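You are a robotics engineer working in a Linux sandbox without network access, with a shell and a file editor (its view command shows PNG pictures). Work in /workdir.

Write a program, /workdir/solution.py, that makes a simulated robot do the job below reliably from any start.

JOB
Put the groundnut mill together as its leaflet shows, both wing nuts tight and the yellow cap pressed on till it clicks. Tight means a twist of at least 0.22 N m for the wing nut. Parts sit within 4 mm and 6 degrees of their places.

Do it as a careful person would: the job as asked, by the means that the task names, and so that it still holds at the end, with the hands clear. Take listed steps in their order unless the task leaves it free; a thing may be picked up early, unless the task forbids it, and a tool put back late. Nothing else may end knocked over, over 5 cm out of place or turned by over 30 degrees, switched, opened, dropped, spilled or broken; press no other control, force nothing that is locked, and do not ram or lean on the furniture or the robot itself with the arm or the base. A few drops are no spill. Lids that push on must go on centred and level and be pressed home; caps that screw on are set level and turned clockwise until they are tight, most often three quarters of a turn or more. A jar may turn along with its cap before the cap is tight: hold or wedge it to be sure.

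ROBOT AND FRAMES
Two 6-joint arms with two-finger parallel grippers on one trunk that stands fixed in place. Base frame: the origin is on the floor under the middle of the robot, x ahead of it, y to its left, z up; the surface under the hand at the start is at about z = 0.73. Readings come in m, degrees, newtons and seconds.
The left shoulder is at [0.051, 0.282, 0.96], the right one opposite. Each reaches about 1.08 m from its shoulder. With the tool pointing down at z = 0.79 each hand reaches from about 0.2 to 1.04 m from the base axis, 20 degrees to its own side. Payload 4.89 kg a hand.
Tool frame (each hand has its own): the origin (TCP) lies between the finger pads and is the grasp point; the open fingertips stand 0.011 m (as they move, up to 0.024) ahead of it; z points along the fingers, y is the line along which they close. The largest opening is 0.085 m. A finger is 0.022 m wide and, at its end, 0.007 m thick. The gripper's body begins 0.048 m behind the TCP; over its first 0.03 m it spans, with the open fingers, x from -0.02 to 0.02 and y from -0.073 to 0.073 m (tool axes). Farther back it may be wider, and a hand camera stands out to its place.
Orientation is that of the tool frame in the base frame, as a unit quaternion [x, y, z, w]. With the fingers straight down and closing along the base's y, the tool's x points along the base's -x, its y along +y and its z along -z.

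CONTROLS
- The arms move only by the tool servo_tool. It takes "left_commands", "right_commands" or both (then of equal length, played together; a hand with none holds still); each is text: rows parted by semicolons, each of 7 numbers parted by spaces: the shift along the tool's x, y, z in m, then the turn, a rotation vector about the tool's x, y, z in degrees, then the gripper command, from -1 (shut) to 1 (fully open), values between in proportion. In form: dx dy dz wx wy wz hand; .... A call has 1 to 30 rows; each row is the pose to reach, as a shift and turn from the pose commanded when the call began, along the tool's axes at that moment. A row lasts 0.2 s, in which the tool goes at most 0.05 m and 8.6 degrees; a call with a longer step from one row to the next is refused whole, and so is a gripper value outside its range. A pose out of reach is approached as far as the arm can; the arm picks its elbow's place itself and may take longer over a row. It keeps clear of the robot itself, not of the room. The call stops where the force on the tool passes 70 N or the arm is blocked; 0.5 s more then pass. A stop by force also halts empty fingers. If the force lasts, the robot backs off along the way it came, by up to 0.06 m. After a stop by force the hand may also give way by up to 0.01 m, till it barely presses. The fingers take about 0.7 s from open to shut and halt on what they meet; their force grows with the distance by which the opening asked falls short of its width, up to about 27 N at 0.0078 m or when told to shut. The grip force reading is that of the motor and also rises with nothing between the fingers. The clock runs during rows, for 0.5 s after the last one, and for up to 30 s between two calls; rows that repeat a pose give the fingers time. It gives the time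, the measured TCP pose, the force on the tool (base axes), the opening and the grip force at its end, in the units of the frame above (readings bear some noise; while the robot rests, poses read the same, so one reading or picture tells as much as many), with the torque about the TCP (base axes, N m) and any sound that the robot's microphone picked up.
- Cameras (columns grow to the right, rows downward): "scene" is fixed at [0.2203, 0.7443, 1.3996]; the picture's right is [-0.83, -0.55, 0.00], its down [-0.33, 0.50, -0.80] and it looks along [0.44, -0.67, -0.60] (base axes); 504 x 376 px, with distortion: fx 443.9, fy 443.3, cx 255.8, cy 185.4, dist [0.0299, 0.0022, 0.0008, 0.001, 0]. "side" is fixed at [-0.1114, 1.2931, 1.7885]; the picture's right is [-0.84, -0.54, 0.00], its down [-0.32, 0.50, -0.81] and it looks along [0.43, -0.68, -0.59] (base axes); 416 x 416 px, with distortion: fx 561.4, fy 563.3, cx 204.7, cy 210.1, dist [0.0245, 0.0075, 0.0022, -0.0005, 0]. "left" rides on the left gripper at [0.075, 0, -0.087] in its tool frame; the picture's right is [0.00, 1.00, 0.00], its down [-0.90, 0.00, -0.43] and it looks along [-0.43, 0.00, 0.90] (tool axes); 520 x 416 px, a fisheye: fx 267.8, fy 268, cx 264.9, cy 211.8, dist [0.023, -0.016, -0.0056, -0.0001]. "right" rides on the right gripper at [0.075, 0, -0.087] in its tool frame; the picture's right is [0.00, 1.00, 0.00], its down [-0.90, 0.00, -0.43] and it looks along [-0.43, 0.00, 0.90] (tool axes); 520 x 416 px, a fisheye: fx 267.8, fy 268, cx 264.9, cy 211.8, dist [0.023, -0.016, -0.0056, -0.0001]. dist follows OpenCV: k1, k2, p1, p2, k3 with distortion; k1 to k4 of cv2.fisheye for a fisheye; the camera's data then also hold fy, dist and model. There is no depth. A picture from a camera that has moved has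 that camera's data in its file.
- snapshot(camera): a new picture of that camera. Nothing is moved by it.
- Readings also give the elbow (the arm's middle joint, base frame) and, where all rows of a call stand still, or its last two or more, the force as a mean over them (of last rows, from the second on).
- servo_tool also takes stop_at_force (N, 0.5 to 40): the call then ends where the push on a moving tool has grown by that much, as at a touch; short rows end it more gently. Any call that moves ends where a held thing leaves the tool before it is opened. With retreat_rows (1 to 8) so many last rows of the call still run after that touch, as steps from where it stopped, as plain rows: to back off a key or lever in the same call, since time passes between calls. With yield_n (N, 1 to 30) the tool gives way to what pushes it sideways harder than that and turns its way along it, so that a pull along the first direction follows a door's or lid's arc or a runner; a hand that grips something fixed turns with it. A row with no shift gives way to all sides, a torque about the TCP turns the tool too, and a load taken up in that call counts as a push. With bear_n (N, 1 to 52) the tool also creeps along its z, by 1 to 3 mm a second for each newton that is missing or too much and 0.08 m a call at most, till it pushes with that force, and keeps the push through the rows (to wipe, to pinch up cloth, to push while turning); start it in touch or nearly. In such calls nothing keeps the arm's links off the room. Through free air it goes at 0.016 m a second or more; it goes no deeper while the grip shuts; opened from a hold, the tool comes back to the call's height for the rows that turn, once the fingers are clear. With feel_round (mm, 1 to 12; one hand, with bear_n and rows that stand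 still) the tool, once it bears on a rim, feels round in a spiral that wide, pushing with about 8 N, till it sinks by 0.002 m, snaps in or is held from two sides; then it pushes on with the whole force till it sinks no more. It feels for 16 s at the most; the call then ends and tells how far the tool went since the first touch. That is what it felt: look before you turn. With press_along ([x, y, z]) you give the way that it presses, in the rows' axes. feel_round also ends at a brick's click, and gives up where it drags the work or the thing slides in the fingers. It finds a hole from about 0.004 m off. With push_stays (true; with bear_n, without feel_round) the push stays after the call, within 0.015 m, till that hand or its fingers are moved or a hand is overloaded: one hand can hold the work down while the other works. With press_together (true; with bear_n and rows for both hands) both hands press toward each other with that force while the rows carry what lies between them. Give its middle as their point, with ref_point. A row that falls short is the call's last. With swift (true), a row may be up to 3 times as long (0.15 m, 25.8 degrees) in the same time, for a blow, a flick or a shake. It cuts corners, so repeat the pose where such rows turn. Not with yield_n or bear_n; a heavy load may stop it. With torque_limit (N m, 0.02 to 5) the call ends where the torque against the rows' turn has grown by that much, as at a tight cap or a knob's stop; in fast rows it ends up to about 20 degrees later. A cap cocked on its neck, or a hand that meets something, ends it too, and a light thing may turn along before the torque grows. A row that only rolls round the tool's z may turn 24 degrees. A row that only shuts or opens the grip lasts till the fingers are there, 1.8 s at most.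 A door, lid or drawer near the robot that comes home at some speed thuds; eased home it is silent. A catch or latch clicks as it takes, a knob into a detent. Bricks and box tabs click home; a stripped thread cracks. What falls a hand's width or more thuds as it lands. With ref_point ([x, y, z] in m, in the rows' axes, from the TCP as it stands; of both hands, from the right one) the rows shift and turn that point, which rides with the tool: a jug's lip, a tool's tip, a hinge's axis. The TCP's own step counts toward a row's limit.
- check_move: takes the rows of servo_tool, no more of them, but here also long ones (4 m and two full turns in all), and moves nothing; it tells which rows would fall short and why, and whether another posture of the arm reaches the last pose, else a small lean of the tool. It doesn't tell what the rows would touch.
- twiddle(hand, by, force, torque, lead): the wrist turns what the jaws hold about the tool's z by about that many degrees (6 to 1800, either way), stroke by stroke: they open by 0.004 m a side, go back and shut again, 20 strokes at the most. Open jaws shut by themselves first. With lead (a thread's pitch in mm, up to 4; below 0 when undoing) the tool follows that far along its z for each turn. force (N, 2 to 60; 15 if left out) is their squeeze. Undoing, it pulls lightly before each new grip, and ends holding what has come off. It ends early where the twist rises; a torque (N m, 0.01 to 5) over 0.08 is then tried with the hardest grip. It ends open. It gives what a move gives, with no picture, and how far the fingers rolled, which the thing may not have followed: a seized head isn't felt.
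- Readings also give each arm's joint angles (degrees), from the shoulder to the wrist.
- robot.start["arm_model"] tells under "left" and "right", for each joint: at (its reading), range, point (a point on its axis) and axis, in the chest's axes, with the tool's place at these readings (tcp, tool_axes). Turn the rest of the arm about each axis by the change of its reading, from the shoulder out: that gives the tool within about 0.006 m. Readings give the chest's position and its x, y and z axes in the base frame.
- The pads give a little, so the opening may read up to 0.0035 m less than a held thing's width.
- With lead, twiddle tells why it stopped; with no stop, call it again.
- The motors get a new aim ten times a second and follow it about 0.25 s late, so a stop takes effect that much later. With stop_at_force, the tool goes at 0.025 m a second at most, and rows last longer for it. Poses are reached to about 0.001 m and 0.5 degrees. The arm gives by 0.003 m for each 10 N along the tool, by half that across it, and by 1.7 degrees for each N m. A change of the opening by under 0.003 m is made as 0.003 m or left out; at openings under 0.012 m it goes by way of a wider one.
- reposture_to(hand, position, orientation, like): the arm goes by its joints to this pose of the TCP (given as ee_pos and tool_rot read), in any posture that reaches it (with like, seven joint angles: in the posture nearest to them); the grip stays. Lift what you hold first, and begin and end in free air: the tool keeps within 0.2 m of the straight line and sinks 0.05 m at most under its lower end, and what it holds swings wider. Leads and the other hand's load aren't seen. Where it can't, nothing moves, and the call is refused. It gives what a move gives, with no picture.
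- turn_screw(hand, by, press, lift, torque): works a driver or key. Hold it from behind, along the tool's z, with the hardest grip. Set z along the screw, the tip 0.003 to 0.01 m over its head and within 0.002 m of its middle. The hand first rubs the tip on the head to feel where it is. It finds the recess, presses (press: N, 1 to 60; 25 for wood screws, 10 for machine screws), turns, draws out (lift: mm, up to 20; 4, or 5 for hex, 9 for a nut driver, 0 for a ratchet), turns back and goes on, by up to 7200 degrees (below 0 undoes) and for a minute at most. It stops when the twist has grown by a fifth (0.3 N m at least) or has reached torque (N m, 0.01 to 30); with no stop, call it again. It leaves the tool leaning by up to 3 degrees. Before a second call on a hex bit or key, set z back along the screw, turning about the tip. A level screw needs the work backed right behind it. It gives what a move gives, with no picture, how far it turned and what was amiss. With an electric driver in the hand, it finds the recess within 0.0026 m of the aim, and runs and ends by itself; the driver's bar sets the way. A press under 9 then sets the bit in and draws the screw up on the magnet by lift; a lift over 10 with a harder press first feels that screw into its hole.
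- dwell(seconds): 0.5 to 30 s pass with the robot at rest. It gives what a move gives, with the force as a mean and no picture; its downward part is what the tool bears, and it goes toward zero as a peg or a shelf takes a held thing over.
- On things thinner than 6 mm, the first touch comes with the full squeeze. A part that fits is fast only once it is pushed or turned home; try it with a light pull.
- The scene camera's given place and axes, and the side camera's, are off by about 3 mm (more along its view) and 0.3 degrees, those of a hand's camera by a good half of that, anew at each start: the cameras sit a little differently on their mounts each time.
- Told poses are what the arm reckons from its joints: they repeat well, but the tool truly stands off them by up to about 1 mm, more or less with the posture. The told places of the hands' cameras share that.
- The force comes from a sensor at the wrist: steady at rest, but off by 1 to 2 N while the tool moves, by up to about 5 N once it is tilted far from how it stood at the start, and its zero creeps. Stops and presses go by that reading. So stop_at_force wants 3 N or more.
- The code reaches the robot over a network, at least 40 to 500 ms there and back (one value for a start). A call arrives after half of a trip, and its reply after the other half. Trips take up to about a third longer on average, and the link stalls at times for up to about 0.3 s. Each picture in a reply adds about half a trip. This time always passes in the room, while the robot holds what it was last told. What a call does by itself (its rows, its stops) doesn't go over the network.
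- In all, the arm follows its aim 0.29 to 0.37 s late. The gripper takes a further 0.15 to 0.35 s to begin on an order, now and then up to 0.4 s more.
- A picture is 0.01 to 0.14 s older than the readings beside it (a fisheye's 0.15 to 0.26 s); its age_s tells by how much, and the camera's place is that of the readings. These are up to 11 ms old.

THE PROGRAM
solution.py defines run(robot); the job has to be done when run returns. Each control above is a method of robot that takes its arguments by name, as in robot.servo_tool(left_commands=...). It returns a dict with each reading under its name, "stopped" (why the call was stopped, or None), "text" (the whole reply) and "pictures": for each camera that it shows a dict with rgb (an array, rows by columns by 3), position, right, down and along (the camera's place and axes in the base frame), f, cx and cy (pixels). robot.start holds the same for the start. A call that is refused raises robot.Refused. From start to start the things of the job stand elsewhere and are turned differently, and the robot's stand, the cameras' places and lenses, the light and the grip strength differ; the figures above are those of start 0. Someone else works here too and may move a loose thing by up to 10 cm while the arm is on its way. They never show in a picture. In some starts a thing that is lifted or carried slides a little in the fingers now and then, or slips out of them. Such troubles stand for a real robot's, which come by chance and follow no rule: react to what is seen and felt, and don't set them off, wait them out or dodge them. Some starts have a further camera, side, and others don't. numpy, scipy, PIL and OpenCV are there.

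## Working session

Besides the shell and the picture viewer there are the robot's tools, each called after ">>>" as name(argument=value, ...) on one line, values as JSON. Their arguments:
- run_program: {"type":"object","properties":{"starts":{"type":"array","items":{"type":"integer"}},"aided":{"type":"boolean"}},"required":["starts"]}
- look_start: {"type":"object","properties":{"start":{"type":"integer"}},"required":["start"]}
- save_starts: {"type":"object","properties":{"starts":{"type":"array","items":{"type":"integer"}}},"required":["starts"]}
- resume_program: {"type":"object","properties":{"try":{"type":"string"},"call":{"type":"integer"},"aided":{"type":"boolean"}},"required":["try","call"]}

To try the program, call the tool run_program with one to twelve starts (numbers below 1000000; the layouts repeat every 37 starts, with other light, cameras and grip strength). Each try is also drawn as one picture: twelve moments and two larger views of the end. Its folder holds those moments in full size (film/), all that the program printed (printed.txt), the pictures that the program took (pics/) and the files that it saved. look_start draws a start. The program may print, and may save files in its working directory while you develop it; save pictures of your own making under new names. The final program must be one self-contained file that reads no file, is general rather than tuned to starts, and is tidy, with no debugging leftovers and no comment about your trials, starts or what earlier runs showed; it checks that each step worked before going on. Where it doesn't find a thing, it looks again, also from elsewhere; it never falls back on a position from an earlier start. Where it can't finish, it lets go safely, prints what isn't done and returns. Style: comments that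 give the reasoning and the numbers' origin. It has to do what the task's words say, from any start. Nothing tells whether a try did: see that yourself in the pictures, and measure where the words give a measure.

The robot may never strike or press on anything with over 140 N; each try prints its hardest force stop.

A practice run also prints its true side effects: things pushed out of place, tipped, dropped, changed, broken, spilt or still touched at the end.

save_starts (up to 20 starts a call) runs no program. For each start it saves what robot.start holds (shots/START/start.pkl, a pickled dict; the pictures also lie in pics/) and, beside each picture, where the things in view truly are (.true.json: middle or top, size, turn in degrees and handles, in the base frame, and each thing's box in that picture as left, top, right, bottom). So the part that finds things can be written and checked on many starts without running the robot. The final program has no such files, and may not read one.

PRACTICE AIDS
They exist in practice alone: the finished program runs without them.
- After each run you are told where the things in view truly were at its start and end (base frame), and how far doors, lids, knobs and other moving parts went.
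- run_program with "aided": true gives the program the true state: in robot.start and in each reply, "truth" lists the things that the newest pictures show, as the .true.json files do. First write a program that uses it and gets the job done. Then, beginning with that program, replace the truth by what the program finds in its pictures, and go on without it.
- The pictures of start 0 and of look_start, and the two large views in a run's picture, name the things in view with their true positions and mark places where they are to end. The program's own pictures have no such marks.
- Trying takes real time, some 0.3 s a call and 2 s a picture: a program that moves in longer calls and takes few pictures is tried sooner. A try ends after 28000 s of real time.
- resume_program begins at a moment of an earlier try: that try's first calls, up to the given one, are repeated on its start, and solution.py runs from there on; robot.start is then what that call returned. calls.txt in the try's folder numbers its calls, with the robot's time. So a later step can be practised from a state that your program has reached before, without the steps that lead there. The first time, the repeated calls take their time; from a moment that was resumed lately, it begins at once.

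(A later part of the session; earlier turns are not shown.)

```bash
cd /workdir; cat src/e_find.py src/f_stereo.py src/g_arm.py
```

```text
# ---------------------------------------------------------------------------------- finding parts

CELL = 0.003
AREA = grid((0.38, -0.40, TABLE), (1.13, 0.66, TABLE), CELL)[:, :, 0]  # all that the two hands can reach of the table
LEVELS = np.arange(0.004, 0.085, 0.007)
BOARD = 0.012  # the top of the plate, the bridge and the spindle's holder, on which a part may stand


def colour_volume(views):
    """For each level and cell over the table, the share of the views that show each colour there."""
    total = np.zeros((len(LEVELS), *AREA.shape[:2], len(COLOURS) + 1), np.float32)
    for view in views:
        for level, z in zip(total, LEVELS):
            level += sample(view.colours, view.project(AREA + z * UP))
    return total[..., :-1] / np.maximum(total[..., -1:], 2)


def rested(kind, turned, floor=TABLE):
    """The pose with the given turn at which a kind rests on a floor, its middle over the origin."""
    T = turned @ shift(*-(kind.low + kind.high) / 2)
    return shift(z=floor - apply(T, kind.rim_points)[:, 2].min()) @ T


@functools.cache
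def templates(kind, rest):
    """For each turn of one way to rest: the pose, and per level +weights inside the shape, -weights round it."""
    standing = abs(kind.rests[rest][2, 2]) > 0.99
    span = kind.period * (kind.period > 60) if standing else 360
    out = []
    for yaw in np.arange(0, max(span, 1), 10 if length(kind.high - kind.low) > 0.1 else 20):
        pose = rested(kind, turn(UP, yaw) @ kind.rests[rest], TABLE + BOARD * (kind is SPINDLE and standing))
        shape = Part(kind if rest else kind.coloured, pose)
        half = CELL * np.ceil(abs(apply(pose, kind.rim_points)[:, :2]).max(0) / CELL + 4.5) + 1e-6
        plan = grid(np.r_[-half, TABLE], np.r_[half, TABLE], CELL)[:, :, 0]
        inside = {k: ndimage.binary_fill_holes(shape.distance(plan + z * UP) < 0.0012) for k, z in enumerate(LEVELS)}
        inside = {k: s for k, s in inside.items() if s.any()}
        rings = {k: ndimage.binary_dilation(s, iterations=3) & ~ndimage.binary_dilation(s) for k, s in inside.items()}
        sizes = [sum(map(np.sum, masks.values())) for masks in (inside, rings)]
        out.append((pose, {k: inside[k] / sizes[0] - rings[k] / sizes[1] for k in inside}))
    return out


def candidates(kind, rest, volume, count):
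    """The places at which the kind's colour fills its shape best and lacks most round it."""
    volume = np.ascontiguousarray(volume[..., COLOURS.index(kind.colour)])
    poses, weights = zip(*templates(kind, rest))
    merits = np.array([sum(cv2.filter2D(volume[k], -1, w) for k, w in levels.items()) for levels in weights])
    merit = merits.max(0)
    peaks = np.argwhere((merit == ndimage.maximum_filter(merit, 11)) & (merit > 0.12))
    peaks = sorted(map(tuple, peaks), key=lambda cell: -merit[cell])[:count]
    return [(merit[cell], Part(kind, shift(*AREA[cell][:2]) @ poses[merits[:, cell[0], cell[1]].argmax()])) for cell in peaks]


def best_views(part, views, count):
    """The nearest views that show the part's middle."""
    seen = [v for v in views if sample(v.unscreened, v.project(part.middle[None, None]))[0, 0] > 0.5]
    return sorted(seen, key=lambda v: length(v.eye - part.middle))[:count]


def rest_frame(part):
    """Level axes at the part's middle, x along its axis if it lies."""
    return shift(*part.middle) @ turn(UP, heading(part.pose[:3, 2]))


def is_standing(part):
    return abs(part.pose[2, 2]) > 0.97


def rest_play(part, size):
    """How a resting part may be off: a standing one stays plumb, a lying one may lean on something."""
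    degrees = 1200 * size * min(2, 0.1 / length(part.kind.high - part.kind.low))
    if is_standing(part):
        return size, size, 0, 0, 0, degrees * (part.kind.period > 0)
    return size, size, size, 0, degrees, degrees


def colour_share(part, views, others=()):
    """The share of the part's body that has its colour in the views, where no other part explains that colour."""
    body = part.kind.skin
    if part.pose[2, 2] > 0.97:
        body = body[part.kind.coloured.distance(body) < 0.001]
    body = apply(part.pose, body[::1 + len(body) // 200])
    match = seen = 0
    for view in views:
        colours = sample(view.colours, view.project(body[None]))[0]
        behind = view.eye + (body - view.eye) * ((view.eye[2] - TABLE) / (view.eye[2] - body[:, 2]))[:, None]
        own = np.ones(len(body), bool)
        for other in others:
            if other.kind.colour == part.kind.colour:
                own &= ~other.hides(behind, view.eye)
        match, seen = match + colours[own, COLOURS.index(part.kind.colour)].sum(), seen + colours[:, -1].sum()
    return match / (seen + 1)


def neighbours(part, others, within=0.25):
    return [p for p in others if p is not part and length((p.middle - part.middle)[:2]) < within]


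def fit_resting(part, views, others):
    """Fits a part to far views; a standing spacer may stand on the table or on a board."""
    floors = (0, BOARD) if part.kind is SPACER and is_standing(part) else (0,)
    tries = [Part(part.kind, shift(z=z) @ part.pose) for z in floors]
    support, part.pose = max(((fit(p, views, rest_play(p, 0.003), others, rest_frame(p)), p.pose) for p in tries), key=lambda f: f[0])
    return support


def is_covered(part, surfaces):
    """Whether there is some surface over the part: then it is a piece of something taller, or a picture in the leaflet."""
    over = surfaces[length((surfaces - part.middle)[:, :2]) < 0.02]
    return (over[:, 2] > part.skin[:, 2].max() + 0.025).sum() > 5


def plausibility(part, volume, known):
    """Parts are laid out on bare wood, within about 0.35 m of the base."""
    x, y = np.rint((part.middle - AREA[0, 0])[:2] / CELL).astype(int)
    cells = np.s_[max(x - 30, 0):x + 31, max(y - 30, 0):y + 31]
    away = cKDTree(part.skin[:, :2]).query(AREA[cells][..., :2])[0]
    ring = (away > 0.008) & (away < 0.03)
    for other in neighbours(part, known, 0.15):
        ring &= cKDTree(other.skin[:, :2]).query(AREA[cells][..., :2])[0] > 0.008
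    covered = volume[0][cells].max(-1)[ring].sum() / (ring.sum() + 1)
    return -0.3 * covered - sum(max(0, length((part.middle - p.middle)[:2]) - 0.35) for p in known if p.kind is BASE)


def overlaps(part, others):
    return any((other.distance(part.skin) < -0.001).mean() > 0.08 for other in neighbours(part, others, 0.15))


def find_parts(kinds, views, known, surfaces, fallen=(), mirages=()):
    """The best match in the views for each of the kinds; those that nothing matches are left out.

    Only spacers, and kinds that are known to have fallen, are also sought lying. Mirages are earlier
    matches that a closer look has refuted.
    """
    volume, found = colour_volume(views), []
    for kind in dict.fromkeys(kinds):
        matches, wanted = [], kinds.count(kind)
        for rest in range(len(kind.rests) if kind is SPACER or kind in fallen else 1):
            for merit, part in candidates(kind, rest, volume, 6 + 2 * wanted):
                near, others = best_views(part, views, 4), neighbours(part, known + found, 0.15)
                if len(near) < 2 or kind not in (BASE, PLATE, BRIDGE) and is_covered(part, surfaces):
                    continue
                if colour_share(part, near, others) > 0.1:
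                    score = fit_resting(part, near, others) + 0.4 * merit - 0.05 * (rest > 0)
                    if not any(m.kind is kind and length(m.middle - part.middle) < 0.006 for m in mirages):
                        matches.append((score + plausibility(part, volume, known + found), part, near))
        for _ in range(wanted):
            scores = [score * min(1, 0.1 + 1.5 * colour_share(part, near, known + found)) * (not overlaps(part, known + found))
                      for score, part, near in matches]
            if scores and max(scores) > 0.2:
                found.append(matches.pop(np.argmax(scores))[1])
                found[-1].score = max(scores), sorted(scores)[-2] if len(scores) > 1 else 0  #dbg
    return found


def stereo_points(near, far):
    """Points on the surfaces that two views show, the second taken a little further along x.

    Both are mapped onto the table's plane, where a thing's height turns into a shift along x.
    """
    pixel = 0.0015
    plane = grid(near.eye * (1, 1, 0) + (-0.3, -0.5, TABLE), near.eye * (1, 1, 0) + (0.65, 0.5, TABLE), pixel)[:, :, 0].swapaxes(0, 1)
    images, masks = zip(*[(sample(v.rgb, p).astype(np.uint8), sample(v.unscreened, p) > 0.99)
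                          for v in (near, far) for p in [v.project(plane)]])
    matcher = cv2.StereoSGBM_create(-24, 96, 5, P1=400, P2=2400, disp12MaxDiff=1, uniquenessRatio=15,
                                    speckleWindowSize=60, speckleRange=1)
    pad = ((0, 0), (72, 24), (0, 0))
    disparity = matcher.compute(*[np.pad(image, pad) for image in images])[:, 72:-24] / 16
    # Only where the picture changes along x is the shift measured rather than guessed.
    contrast = length(cv2.Sobel(images[0], cv2.CV_32F, 1, 0)) / 14
    rows, columns = np.nonzero(masks[0] & (disparity > 0.5) & (contrast > 3))
    seen = masks[1][rows, np.maximum(columns - disparity[rows, columns].astype(int), 0)]
    rows, columns = rows[seen], columns[seen]
    base = length(far.eye - near.eye)
    return near.eye + (plane[rows, columns] - near.eye) * (base / (base + pixel * disparity[rows, columns]))[:, None]


def map_surfaces(views):
    """Points, one per 6 mm cell, of all that rises from the table and that two pairs of views agree on."""
    clouds = [stereo_points(near, far) for near, far in zip(views[::2], views[1::2])]
    clouds = [c[c[:, 2] > TABLE + 0.015] for c in clouds]
    clouds = [c[np.unique(c // 0.003, axis=0, return_index=True)[1]] for c in clouds]
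    points = np.vstack(clouds)
    votes = sum(cKDTree(c).query(points, k=[3], distance_upper_bound=0.006)[0][:, 0] < 1 for c in clouds)
    points = points[votes >= 2]
    points = points[np.unique(points // 0.006, axis=0, return_index=True)[1]]
    return points[cKDTree(points).query(points, k=[7], distance_upper_bound=0.015)[0][:, 0] < 1]  # a few stray points are noise


# --------------------------------------------------------------------------------------- obstacles

TIGHT, SNUG, ROOMY = 0.003, 0.006, 0.015  # sideways margins


class Relief:
    """The height of what stands on the table, cell by cell.

    Each thing counts as a column down to the table, so a hand that is clear at some pose can also come
    and go straight from above.
    """
    CORNER, CELL, SIZE = np.array([0.0, -0.8]), 0.0015, np.array([900, 1200])

    def __init__(self, *clouds):
        points = np.vstack([np.empty((0, 3)), *clouds])
        self.tops = {0: np.full(self.SIZE, TABLE, np.float32)}
        np.maximum.at(self.tops[0], self.cells(points), points[:, 2])

    def cells(self, points):
        return tuple(np.clip(((points[:, :2] - self.CORNER) / self.CELL).astype(int), 0, self.SIZE - 1).T)

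    def height_map(self, margin):
        if margin not in self.tops:
            size = 2 * round(margin / self.CELL) + 1
            self.tops[margin] = cv2.dilate(self.tops[0], cv2.getStructuringElement(cv2.MORPH_ELLIPSE, (size, size)))
        return self.tops[margin]

    def height(self, points, margin):
        return self.height_map(margin)[self.cells(points)]

    def lift(self, points, margin):
        """How far the points have to rise to be clear; less than 0 if they are."""
        return (self.height(points, margin) - points[:, 2]).max()


# -------------------------------------------------------------------------------------------- arms
# The links' sizes are those of robot.start['arm_model'].

UPPER_ARM, FOREARM = 0.425, 0.392
SPAN = 0.809  # shoulder to the forearm's end, with the elbow still bent by 16 degrees
WRIST = 0.242  # from the TCP back to the wrist
WRIST_AHEAD, WRIST_ASIDE = 0.100, 0.134  # from the forearm's end to the wrist
MOST_ROLL = 168  # the last joint ends at 175
LIMB = np.array([p for p in grid((-0.06, -0.06, -0.06), (0.06, 0.06, 0), 0.0149).reshape(-1, 3) if abs(length(p) - 0.047) < 0.005])
BRISK, STEADY, SLOW, CREEP = 0.04, 0.025, 0.005, 0.003  # per row of 0.2 s


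def raised(pose, z):
    return shift(z=z) @ pose


def carried(opening, load):
    """The points of a hand and of what it holds, in the tool frame."""
    return np.vstack([hand_points(opening), *([load.skin] if load else [])])


class Arm:
    def __init__(self, robot, name):
        self.robot, self.name, self.side = robot, name, 1 if name == 'left' else -1
        self.shoulder = np.add(robot.start['chest position'], robot.start['arm_model'][name]['point'][0])
        self.wood = np.array([165.0, 125.0, 108.0])
        self.asked = OPEN
        self.load = None  # the part in the fingers, its pose in the tool frame
        self.snapped = False
        self.read(robot.start)
        self.mount = inverse(self.pose) @ camera_pose(robot.start['pictures'][name])

    def read(self, reply):
        self.pose = shift(*reply[f'{self.name}_ee_pos'])
        self.pose[:3, :3] = Rotation.from_quat(reply[f'{self.name}_tool_rot']).as_matrix()
        self.opening = np.clip(reply[f'{self.name}_grip_width'], 0, OPEN)
        self.twist = np.dot(reply[f'{self.name}_moment'], self.pose[:3, 2])
        self.snapped |= 'heard: snap' in reply['text']

    def look(self):
        return note_view(self, self.robot.snapshot(camera=self.name))  #dbg
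        return View(self.robot.snapshot(camera=self.name)['pictures'][self.name], self)

    # What the arm can reach, and where its links are then

    def posture(self, pose):
        """The level direction of the arm's plane, the forearm's end, and the last joint's angle (anticlockwise)."""
        z = pose[:3, 2]
        out = pose[:3, 3] - WRIST * z - self.shoulder
        facing = np.arctan2(out[1], out[0]) + self.side * np.arcsin(min(1, WRIST_ASIDE / length(out[:2])))
        ahead, left = np.array([np.cos(facing), np.sin(facing), 0]), np.array([-np.sin(facing), np.cos(facing), 0])
        link = unit(np.cross(z, left))
        end = self.shoulder + out - WRIST_AHEAD * link + self.side * WRIST_ASIDE * left
        return ahead, end, -np.degrees(np.arctan2(link @ pose[:3, 1], -link @ pose[:3, 0]))

    def spare(self, pose):
        """How much farther the arm could stretch at the pose; less than 0 if it cannot take the pose."""
        ahead, end, roll = self.posture(pose)
        if abs(roll) > MOST_ROLL or pose[2, 2] > -0.45 or (end - self.shoulder) @ ahead < 0.12:
            return -1.0
        return SPAN - length(end - self.shoulder)

    def limbs(self, pose):
        """Points on the underside of the forearm and the wrist."""
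        ahead, end, _ = self.posture(pose)
        out = end - self.shoulder
        span = min(length(out), SPAN)
        rise = np.arctan2(out[2], out @ ahead) + np.arccos((UPPER_ARM ** 2 + span ** 2 - FOREARM ** 2) / (2 * UPPER_ARM * span))
        elbow = self.shoulder + UPPER_ARM * (np.cos(rise) * ahead + np.sin(rise) * UP)
        chain = [elbow, end, end - self.side * WRIST_ASIDE * np.cross(UP, ahead), *apply(pose, np.outer((-WRIST, -0.18), UP))]
        middles = np.vstack([np.linspace(a, b, 2 + int(length(b - a) / 0.03)) for a, b in zip(chain, chain[1:])])
        return (middles[:, None] + LIMB).reshape(-1, 3)

    def aimed(self, position, roll=0.0, pitch=0.0):
        """A pose near the position that the arm can take: fingers down, rolled from the arm's plane, pitched outward."""
        position = np.array(position, float)
        while True:
            facing = heading(self.posture(shift(*position) @ DOWN)[0])
            pose = shift(*position) @ turn(UP, facing) @ turn(Y, -pitch) @ turn(UP, roll) @ DOWN
            if length(self.posture(pose)[1] - self.shoulder) < SPAN - 0.002:
                return pose
            position += 0.005 * unit((self.shoulder - position) * (1, 1, 0))

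    # Paths

    def split(self, pose):
        """Position, tilt (a level rotation vector) and yaw, the yaw counted as the last joint has to turn."""
        tilt = unit(np.cross(pose[:3, 2], UP)) * (180 - lean(pose))
        ahead, _, roll = self.posture(pose)
        about = heading(ahead) + roll
        return np.r_[pose[:3, 3], tilt, about + wrap(heading(-(turn(tilt, -1) @ pose)[:3, 0]) - about)]

    def line(self, start, goal, pace):
        """Poses after start up to goal; a row may turn by 8.6 degrees."""
        a, b = self.split(start), self.split(goal)
        rows = max(length((b - a)[:3]) / pace, length((b - a)[3:6] + (b - a)[6] * UP) / 7.8)
        return [shift(*p[:3]) @ turn(p[3:6], 1) @ turn(UP, p[6]) @ DOWN for p in np.linspace(a, b, 2 + int(rows))[1:]]

    def route(self, start, goal, relief, opening, load):
        """Poses from above start to above goal that clear the relief, or None.

        An empty hand stays high. A load stays low, and goes round tall things rather than over them.
        """
        body = carried(opening, load)
        level = (min if load else max)(start[2, 3], goal[2, 3])
        straight = self.line(start, goal, STEADY)
        middle = straight[len(straight) // 2]
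        across = unit(np.cross((goal - start)[:3, 3], UP))
        inward = unit((self.shoulder - middle[:3, 3]) * (1, 1, 0))
        routes = []
        for detour in (0 * UP, 0.1 * across, -0.1 * across, 0.08 * inward, 0.16 * inward):
            via = shift(*detour) @ middle
            poses = [start, *self.line(start, via, STEADY), *self.line(via, goal, STEADY)] if detour.any() else [start, *straight]
            need = np.array([p[2, 3] + 0.012 + max(relief.lift(apply(p, body), ROOMY), relief.lift(self.limbs(p), ROOMY))
                             for p in poses])
            # The arm rounds corners, so it rises a row early; and it does not dip between two obstacles.
            need = ndimage.maximum_filter1d(need, 3)
            need = np.minimum(np.maximum.accumulate(need), np.maximum.accumulate(need[::-1])[::-1])
            poses = [next((high for z in np.linspace(max(level, least), least, 8) for high in [raised(p, z - p[2, 3])]
                           if self.spare(high) > -0.004), None) for p, least in zip(poses, need)]
            if all(p is not None for p in poses):
                routes.append((np.mean([p[2, 3] for p in poses]) + 0.3 * length(detour), poses))
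                if not load or need.max() <= max(need[0], level) + 0.03:
                    break
        return min(routes, key=lambda r: r[0])[1] if routes else None

    # Moves

    def send(self, steps, **options):
        """Plays steps that are given in the tool frame. Returns whether one of the options ended the call."""
        command = 2 * self.asked / OPEN - 1
        rows = [(*T[:3, 3], *Rotation.from_matrix(T[:3, :3]).as_rotvec(degrees=True), command) for T in steps]
        text = '; '.join(' '.join(f'{value:.5f}' for value in row) for row in rows)
        try:
            reply = self.robot.servo_tool(**{f'{self.name}_commands': text}, **options)
        except self.robot.Refused as why:
            raise Retry(f'a move was refused ({why})')
        self.read(reply)
        note_call(self, steps, options, reply)  #dbg
        why = reply['stopped'] or ''
        if self.load and ('left the tool' in why or self.opening < 0.0015):
            kind, self.load = self.load.kind, None
            raise Slipped(kind)
        if 'blocked' in why or 'its limit' in why:
            raise Retry(f'the {self.name} arm met something')
        return bool(why)

    def follow(self, poses, pace, **options):
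        """Goes through the poses, and returns whether it stopped at a touch.

        Steps are taken from the measured pose, so each call also makes up for what the last one missed.
        """
        rows = [p for a, b in zip([self.pose, *poses], poses) for p in self.line(a, b, pace)]
        rows += rows[-1:] * 2  # the arm is 0.3 s behind its aim, and a picture another 0.2 s
        while rows:
            turned = np.cumsum([np.degrees(Rotation.from_matrix(a[:3, :3].T @ b[:3, :3]).magnitude())
                                for a, b in zip([self.pose, *rows], rows[:30])])
            count = (turned < 175).sum()
            if self.send([inverse(self.pose) @ p for p in rows[:count]], **options):
                return True
            rows = rows[count:]
        if length((self.pose - poses[-1])[:3, 3]) > 0.005:
            raise Retry(f'the {self.name} arm fell short')
        return False

    def travel(self, goal, relief):
        """Up, across and down to the goal; by touch where it comes down close beside something."""
        opening = round(self.opening, 3) if self.load else self.asked
        poses = self.route(self.pose, goal, relief, opening, self.load)
        if poses is None:
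            raise Retry(f'the {self.name} arm has no free way')
        if poses[0][2, 3] > self.pose[2, 3] + 0.003:
            self.follow([raised(self.pose, min(0.02, poses[0][2, 3] - self.pose[2, 3])), poses[0]], STEADY)
        self.follow(poses, STEADY if self.load else BRISK)
        close = np.clip(relief.lift(apply(goal, carried(opening, self.load)), SNUG) + 0.006, 0, max(0, self.pose[2, 3] - goal[2, 3]))
        if abs(self.pose[2, 3] - goal[2, 3] - close) > 0.002:
            self.follow([raised(goal, close)], STEADY)
        if close > 0.002 and self.follow([goal], SLOW, stop_at_force=8):
            raise Retry(f'the {self.name} hand came down on something')

    def settle(self, goal, point):
        """Brings a point of the tool frame exactly over where the goal has it.

        The joints have about 0.5 mm of slack, so the hand comes from the same side and from above each time.
        """
        target = apply(goal, point)
        for _ in range(3):
            back = shift(0, 0.002, 0.008) @ goal
            self.follow([back, back, raised(goal, 0.006), goal], STEADY)
            miss = target - apply(self.pose, point)
            note('settle', miss=miss)  #dbg
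            if length(miss[:2]) < 0.0004:
                break
            goal = shift(*miss) @ self.pose

    def lift(self, height):
        self.send([inverse(self.pose) @ raised(self.pose, z) for z in np.linspace(0, height, 2 + int(height / 0.01))[1:]])

    def touch(self, depth, pace=CREEP, force=4):
        """Straight down by depth; returns whether it met something on the way."""
        return self.follow([raised(self.pose, -depth)], pace, stop_at_force=force)

    def press(self, force, rows, **options):
        return self.send([np.eye(4)] * rows, bear_n=force, press_along=list(-self.pose[2, :3]), **options)

    def roll(self, degrees, pace=22, sink=0.0, **options):
        """Turns about the tool's z (clockwise, seen from above) and sinks meanwhile."""
        shares = np.linspace(0, 1, 1 + int(np.ceil(abs(degrees) / pace)))[1:]
        return self.send([shift(z=sink * s) @ turn(UP, degrees * s) for s in (*shares, 1, 1)], **options)

    def set_fingers(self, opening):
        if opening != self.asked:
            self.asked = opening
            self.send([np.eye(4)] * 4)
```

```bash
cd /workdir; cat src/h_plan.py src/y_debug.py build.py
```

```text
# ---------------------------------------------------------------------------------- grips and seats

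EVERY_WAY = range(0, 360, 15)
PITCHES = (0, 15, -15, 30, -30, 45, -45)

# How a standing part is taken. height: of the pads' lowest corner over the part's foot. yaws: at 0 the fingers
# close along the part's y. gap: room beside each open finger. aside: the grip's distance from the part's axis.
Hold = collections.namedtuple('Hold', 'height width yaws gap aside pitches', defaults=(EVERY_WAY, 0.006, 0.0, PITCHES))
HOLDS = {
    BASE: Hold(0.018, 0.0395),
    PAN: Hold(0.015, 0.047, gap=0.0055),  # too wide for the hand: by its inner tube
    BUSH: Hold(0.027, 0.031),
    SPINDLE: Hold(0.153, 0.013, range(30, 360, 60), gap=0.007),  # on two flats
    BURR: Hold(0.0025, 0.0575),
    WORM: Hold(0.024, 0.024),
    SPACER: Hold(0.046, 0.018),
    PLATE: Hold(0.002, 0.071, (0, 15, -15, 30, -30, 180, 165, -165, 150, -150)),
    HOPPER: Hold(0.047, 0.004, gap=0.007, aside=0.043, pitches=(30, -30, 38, -38, 45, -45)),  # too wide: by its rim
    BRIDGE: Hold(0.002, 0.032, (0, 180)),
    NUT: Hold(0.0035, 0.0164, (0, 180), gap=0.007),  # its wings stand out at both sides of the pads
    CRANK: Hold(0.009, 0.0256, (90, -90)),  # closing across its arm, the pads would let it swing down
    CAP: Hold(0.003, 0.0223),
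}
BY_WING_TIPS = Hold(0.008, 0.039, (90, -90))

# Where a part that has toppled is taken: points on it, the width there, and whether the fingers have to close along its x.
TOPPLED = {
    BUSH: ([(0, 0, 0.030)], 0.031, False),
    SPINDLE: ([(0, 0, 0.10), (0, 0, 0.12)], 0.014, False),
    WORM: ([(0, 0, 0.022)], 0.024, False),
    SPACER: ([(0, 0, 0.034), (0, 0, 0.048)], 0.018, False),
    HOPPER: ([(0, 0, 0.004)], 0.033, False),
    NUT: ([(0, 0, 0.012)], 0.039, True),
    CRANK: ([(0.0855, 0, 0.035)], 0.021, True),
    CAP: ([(0, 0, 0.009)], 0.0223, False),
}

# The leaflet's order. x: along the base. z: of the part's foot over the table.
# entries: the heights of its foot at which it has to find a post, a hole or a hexagon on the way down.
Seat = collections.namedtuple('Seat', 'kind x z entries')
POST_TOP, SPINDLE_TOP, SMALL_HEX, BIG_HEX = 0.187, 0.2225, 0.212, 0.194
THREAD = 0.0075  # how far over the bridge a wing nut comes to rest on its thread
SEATS = [Seat(BUSH, 0, 0.019, (0.044,)),
         Seat(PAN, 0, 0.014, (0.055, 0.044)),
         Seat(SPINDLE, 0, 0.021, (0.055,)),
         Seat(BURR, 0, 0.061, (SPINDLE_TOP, BIG_HEX)),
         Seat(WORM, 0, 0.076, (SPINDLE_TOP, BIG_HEX)),
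         *[Seat(SPACER, x, 0.014, (POST_TOP,)) for x in POSTS],
         Seat(PLATE, 0, 0.078, (SPINDLE_TOP, POST_TOP)),
         Seat(HOPPER, 0, 0.081, (SPINDLE_TOP, 0.116, 0.090)),
         *[Seat(SPACER, x, 0.090, (POST_TOP,)) for x in POSTS],
         Seat(BRIDGE, 0, 0.155, (SPINDLE_TOP, BIG_HEX, POST_TOP)),
         *[Seat(NUT, x, 0.167 + THREAD, (POST_TOP,)) for x in POSTS],
         Seat(CRANK, 0, 0.194, (SPINDLE_TOP, SMALL_HEX)),
         Seat(CAP, 0, 0.216, (SPINDLE_TOP,))]

# pose: of the TCP. held: the part, with its pose in the tool frame. hover: how far over the pose the hand takes its last look.
Grip = collections.namedtuple('Grip', 'cost arm pose held width opening hover')
# goal: the pose of the part, which the fingers let go of when it is still rise above that.
Plan = collections.namedtuple('Plan', 'cost grip goal rise')


def grip_pose(point, yaw, pitch, width, aside=0.0):
    """The TCP with the pads' lowest corner at the point's height, and most of the pads over the point."""
    sine, cosine = np.sin(np.radians(abs(pitch))), np.cos(np.radians(pitch))
    front = shift(np.sign(pitch) * PAD * (cosine - 1 + abs(pitch) / 45), aside, PAD * sine)
    return shift(*point) @ turn(UP, yaw) @ front @ turn(Y, -pitch) @ DOWN @ shift(z=-fingertip(width))


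def is_upright(part):
    return part.pose[2, 2] > 0.97


def grip_poses(part, rough):
    """Yields the TCP's pose, the part's pose, the width and the gap of each way to take a part.

    Rough grips are good for moving it, but not for putting it in its seat.
    """
    kind = part.kind
    if is_upright(part) or kind is HOPPER and not is_standing(part):
        for hold in [HOLDS[kind], *[BY_WING_TIPS] * (rough and kind is NUT)]:
            for yaw, pitch, aside in itertools.product(hold.yaws, hold.pitches, {hold.aside, -hold.aside}):
                yield part.pose @ grip_pose((0, 0, hold.height), yaw, pitch, hold.width, aside), part.pose, hold.width, hold.gap
    elif kind in TOPPLED and (rough or kind not in (NUT, CRANK)):
        points, width, along_x = TOPPLED[kind]
        either_end_up = [part.pose @ shift(z=kind.height) @ DOWN] * (kind is SPACER)
        for pose in (part.pose, *either_end_up):
            first = heading(pose[:3, 0]) + 90 if along_x else heading(pose[:3, 2])
            yaws = EVERY_WAY if is_standing(part) and not along_x else (first, first + 180)
            for (x, y, z), yaw, pitch in itertools.product(apply(pose, points), yaws, (*PITCHES, 38, -38, 55, -55)):
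                yield grip_pose((x, y, max(z - 0.010, TABLE + 0.002)), yaw, pitch, width), pose, width, 0.007


def strain(arm, pose, relief):
    """A cost for the arm's posture: tilted or nearly stretched, it is less exact. None if it is out of reach or in the way."""
    spare = arm.spare(pose)
    if spare < 0 or relief.lift(arm.limbs(pose), SNUG) > 0:
        return None
    return (180 - lean(pose)) / 15 + max(0, 1 - spare / 0.03) + max(0, abs(arm.posture(pose)[2]) - 120) / 100


def crowding(points, relief):
    """A cost for how near things are to the points; None if they touch."""
    return next((cost for margin, cost in ((ROOMY, 0.0), (SNUG, 0.8), (TIGHT, 2.5)) if relief.lift(points, margin) < -0.0005), None)


def find_grips(arms, part, relief, rough=False):
    """All grips on the part that an arm can come down to among the things in the relief."""
    own, grips = Relief(part.skin), []
    for pose, part_pose, width, gap in grip_poses(part, rough):
        opening = min(round(width + 2 * gap, 3), OPEN)
        points = apply(pose, hand_points(opening))
        crowded = crowding(points, relief)
        if crowded is None or own.lift(points, TIGHT / 2) > 0:
            continue
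        hover = np.clip(own.lift(points, ROOMY) + 0.02, 0.035, 0.07)
        highest = raised(pose, max(hover, relief.lift(points, ROOMY) + 0.012))
        for arm in arms:
            cost = strain(arm, pose, relief)
            if cost is not None and arm.spare(highest) >= 0:
                grips.append(Grip(cost + crowded, arm, pose, Part(part.kind, inverse(pose) @ part_pose), width, opening, hover))
    return grips


def burdens(part, other):
    """Whether a part stands or leans on another one."""
    points = part.skin
    under = other.distance(points[:, None] * (1, 1, 0) + np.outer(TABLE + np.arange(0.003, 0.04, 0.006), UP)) < 0.001
    return other is not part and bool((under & (points[:, 2:] > TABLE + np.arange(0.003, 0.04, 0.006))).any()) and \
        part.middle[2] > other.middle[2]


def first_with_a_way(plans, relief, above):
    """The cheapest plan for which there is a way from the grip to above the goal."""
    for plan in sorted(plans, key=lambda p: p.cost)[:25]:
        grip = plan.grip
        if grip.arm.route(grip.pose, raised(plan.goal, above) @ inverse(grip.held.pose), relief, round(grip.width, 3), grip.held):
            return plan
    return None


def plan_seating(grips, seat, goals, relief):
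    """The best of the grips, and of the goals (the seat at each of its turns), for putting a part in its seat.

    Where the hand would meet the spindle or a post it lets go early, once the part is 20 mm past its last entry,
    and the part slides the rest of the way.
    """
    most_rise, above = max(0.0, seat.entries[-1] - 0.02 - seat.z), seat.entries[0] + 0.008 - seat.z
    judged, plans = {}, []

    def judge(grip, pose):
        points = apply(pose, hand_points(grip.opening))
        rise, roomy = (max(0.0, relief.lift(points, margin) + 0.0008) for margin in (TIGHT, SNUG))
        if rise > most_rise + 0.0015 or seat.kind is NUT and lean(pose) < 179 or grip.arm.spare(raised(pose, above)) < 0:
            return None, 0
        rise += 0.003 * (rise > 0.0015)
        cost = strain(grip.arm, raised(pose, rise), relief)
        return cost if cost is None else cost + (roomy > rise + 0.002) + 10 * rise + 300 * max(0, rise - 0.065), rise

    for grip, goal in itertools.product(grips, goals):
        pose = goal @ inverse(grip.held.pose)
        key = grip.arm.name, grip.opening, *np.round(pose[:3].ravel(), 3)
        if key not in judged:
            judged[key] = judge(grip, pose)
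        cost, rise = judged[key]
        if cost is not None:
            rolled = abs(grip.arm.posture(pose)[2] - grip.arm.posture(grip.pose)[2])
            plans.append(Plan(grip.cost + cost + rolled / 400, grip, goal, rise))
    return first_with_a_way(plans, relief, above)


def plan_staging(grips, part, relief, area):
    """The best plan for standing a part on a free spot in the area, well within reach.

    A toppled part is turned upright about the line between the pads, or as far as the wrist allows.
    """
    spots = grid((0.45, -0.3, TABLE), (0.9, 0.55, TABLE), 0.015).reshape(-1, 3)
    spots = spots[area.find_simplex(spots[:, :2]) >= 0]
    room = relief.CELL * ndimage.distance_transform_edt(relief.height_map(TIGHT) < TABLE + 0.001)[relief.cells(spots)]
    wanted = length(part.kind.high[:2] - part.kind.low[:2]) / 2 + 0.04
    plans = []
    for grip in sorted(grips, key=lambda g: g.cost)[:60]:
        arm, pose = grip.arm, grip.pose @ grip.held.pose
        far = np.maximum(length((spots - arm.shoulder)[:, :2]) - 0.78, 0)
        costs = 60 * np.maximum(wanted - room, 0) + 40 * far + 2 * length(spots - part.middle)
        axis = unit(np.cross(pose[:3, 2], UP)) if not is_standing(part) else grip.pose[:3, 1]
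        for righted in {lean(pose), min(lean(pose), 105), min(lean(pose), 90)}:
            for k, sign, yaw in itertools.product(np.argsort(costs)[:40:10], {1, -1 if lean(pose) > 165 else 1}, range(0, 360, 45)):
                goal = shift(*spots[k][:2]) @ rested(part.kind, turn(UP, yaw) @ turn(axis, sign * righted) @ shift(*-pose[:3, 3]) @ pose)
                tool = goal @ inverse(grip.held.pose)
                cost = strain(arm, tool, relief)
                crowded = None if cost is None else crowding(apply(raised(tool, 0.001), carried(grip.opening, grip.held)), relief)
                if crowded is not None:
                    plans.append(Plan(grip.cost + costs[k] + cost + crowded + lean(goal) / 8 + abs(wrap(yaw)) / 400, grip, goal, 0.0))
        if len(plans) > 150:
            break
    return first_with_a_way(plans, relief, 0.02)


def is_in_reach(arms, base_pose):
    """Whether an upright hand can pass over the spindle and over each post with a part."""
    points = apply(base_pose, [(0, 0, 0.26), *[(x, 0, 0.228) for x in POSTS]])
    return all(any(arm.spare(shift(*p) @ DOWN) > 0.003 for arm in arms) for p in points)


def plan_slide(arms, grips, base, relief, loose):
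    """The best way to slide the base within reach, and the loose parts that are in its way.

    It is too heavy to lift. It is drawn by its boss, which is its middle, roughly along the line between the pads.
    """
    moves = {}
    for direction in range(0, 360, 10):
        way = turn(UP, direction)[:3, 0]
        far = next((d for d in np.arange(0.01, 0.09, 0.005) if is_in_reach(arms, shift(*d * way) @ base.pose)), None)
        if far is not None:
            swept = np.vstack([base.skin + d * way for d in np.linspace(0, far + 0.005, 4)])
            if relief.lift(swept[swept[:, 2] < TABLE + 0.002], TIGHT) < 0.003:
                path = Relief(swept)
                moves[direction] = (far + 0.005) * way, swept, [p for p in loose if path.lift(p.skin, SNUG) > 0.005]
    best = None
    around = Relief(*[p.skin for p in loose])
    for grip, (move, swept, in_the_way) in itertools.product(grips, moves.values()):
        askew = np.degrees(np.arccos(min(1, abs(unit(move) @ grip.pose[:3, 1]))))
        cost = grip.cost + 100 * length(move) + 3 * len(in_the_way) + askew / 20
        if askew < 35 and (best is None or cost < best[0].cost):
            points = apply(shift(*move) @ grip.pose, hand_points(grip.opening))
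            if crowding(points, relief) is not None and (in_the_way or crowding(points, around) is not None):
                best = Plan(cost, grip, shift(*move) @ base.pose, 0.0), swept, in_the_way
    return best


# ---- development only
import pickle, time, traceback
np.set_printoptions(precision=4, suppress=True, linewidth=250)
LOG = open('log.txt', 'w')
DBG = dict(t=0.0, n=0, truth=[], records=[], calls=0)
NAMES = {'base': 'mill base', 'pan': 'paste pan', 'bush': 'spindle bush', 'spindle': 'mill spindle', 'burr': 'grinding burr', 'worm': 'feed worm',
         'spacer': 'post spacer', 'plate': 'grinding plate', 'hopper': 'mill hopper', 'bridge': 'mill bridge', 'wing nut': 'wing nut',
         'crank': 'mill crank', 'cap': 'spindle cap'}


def log(*a):
    print('%6.1f' % DBG['t'], *a, file=LOG, flush=True)


def note_call(arm, steps, options, reply):
    DBG['t'] = reply['time_s']; DBG['calls'] += 1
    extra = [l[:150] for l in reply['text'].split('\n') if not l.startswith(('left_', 'right_', 'chest', 'time_s', 'left joints', 'right joints', 'stops so far'))]
    extra = ['F' if 'as much as was asked' in e else e for e in extra]
    log('   .', DBG['calls'] + DBG['n'], arm.name[0], len(steps), arm.pose[:3, 3], 'roll %.1f tilt %.1f' % (arm.posture(arm.pose)[2], 180 - lean(arm.pose)), 'w %.4f' % arm.opening,
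        'F', reply[arm.name + '_force'], 'tw %.2f' % arm.twist, list(options), extra or '')


def note_view(arm, reply):
    view = View(reply['pictures'][arm.name], arm)
    DBG['n'] += 1
    view.id, view.truth = DBG['n'], reply.get('truth') or []
    pic = dict(reply['pictures'][arm.name]); pic['rgb'] = cv2.imencode('.png', pic['rgb'])[1]
    pickle.dump(dict(pic=pic, arm=arm.name, pose=arm.pose, opening=arm.opening, mount=arm.mount, truth=view.truth), open('v%03d.pkl' % view.id, 'wb'))
    return view


def versus(part, views):
    c = [t for v in views for t in v.truth if t['name'] == NAMES.get(part.kind.name)]
    if not c:
        return ''
    t = min(c, key=lambda t: length(part.middle - t['centre']))
    yaw = ' yaw %.1f' % wrap(heading(part.pose[:3, 0]) - t['yaw'], part.kind.period) if part.kind.period else ''
    return 'ERR %s%s tilt %s/%.1f' % (((part.middle - t['centre']) * 1000).round(1), yaw, t['tilt'], lean(part.pose))


def note(tag, **k):
    part, views, msg = k.get('part'), k.get('views', []), ''
    if part is not None:
        msg += '%s %s' % (part.kind.name, part.middle)
    if 'support' in k:
        msg += ' sup %.2f' % k['support']
    if 'before' in k:
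        d = part.middle - Part(part.kind, k['before']).middle
        if 'arm' in k:
            d = d @ k['arm'].pose[:3, :3]
        R = part.pose[:3, :3] @ k['before'][:3, :3].T
        msg += ' moved %s rot %s' % ((d * 1000).round(1), (Rotation.from_matrix(R).as_rotvec(degrees=True) @ (k['arm'].pose[:3, :3] if 'arm' in k else np.eye(3))).round(1))
    if part is not None and views:
        msg += ' ' + versus(part, views)
    if tag == 'plan':
        p = k['plan']; g = p.grip; T = p.goal @ inverse(g.held.pose)
        msg += ' %s cost %.1f/%.1f tilt %.0f->%.0f roll %.0f->%.0f rise %.3f goal %s' % (g.arm.name, g.cost, p.cost, 180 - lean(g.pose), 180 - lean(T), g.arm.posture(g.pose)[2], g.arm.posture(T)[2], p.rise, p.goal[:3, 3])
    if tag == 'survey':
        DBG['survey'] = views
    if tag == 'found':
        job = k['job']
        for p in job.parts:
            msg += '\n          %s %s lean %.0f %s' % (p.kind.name, p.middle, lean(p.pose), versus(p, DBG['survey']))
        DBG['job'] = job
    for key in ('why', 'miss', 'colour', 'foot', 'through', 'turned', 'zero', 'clicked', 'top'):
        if key in k:
            msg += ' %s %s' % (key, round(k[key], 4) if isinstance(k[key], float) else k[key])
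    log(tag.upper(), msg, [v.id for v in views][:4] or '', 'cpu %.0f' % time.process_time())
    job = DBG.get('job')
    DBG['records'].append(dict(tag=tag, t=DBG['t'], views=[v.id for v in views], part=part and (part.kind.name, part.pose), before=k.get('before'), support=k.get('support'), extra={a: b for a, b in k.items() if isinstance(b, (float, str, bool))},
                               mill=job and [(p.kind.name, p.pose) for p in job.mill], loose=job and [(p.kind.name, p.pose) for p in job.loose + job.holder],
                               surfaces=job.surfaces.astype(np.float32) if tag == 'found' else None))


real_run = run


def run(robot):
    try:
        real_run(robot)
    except BaseException:
        log(traceback.format_exc())
        print(traceback.format_exc()[-600:])
    pickle.dump(DBG['records'], open('records.pkl', 'wb'))
    log('END')
"""python3 build.py [final]: joins src/ into solution.py"""
import glob,sys
final='final' in sys.argv
text=''.join(open(f).read() for f in sorted(glob.glob('/workdir/src/*.py')) if not (final and 'y_debug' in f))
if final: text=''.join(l for l in text.splitlines(True) if not l.rstrip().endswith('#dbg'))
compile(text,'solution.py','exec'); open('/workdir/solution.py','w').write(text); print(len(text.splitlines()),'lines')
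```

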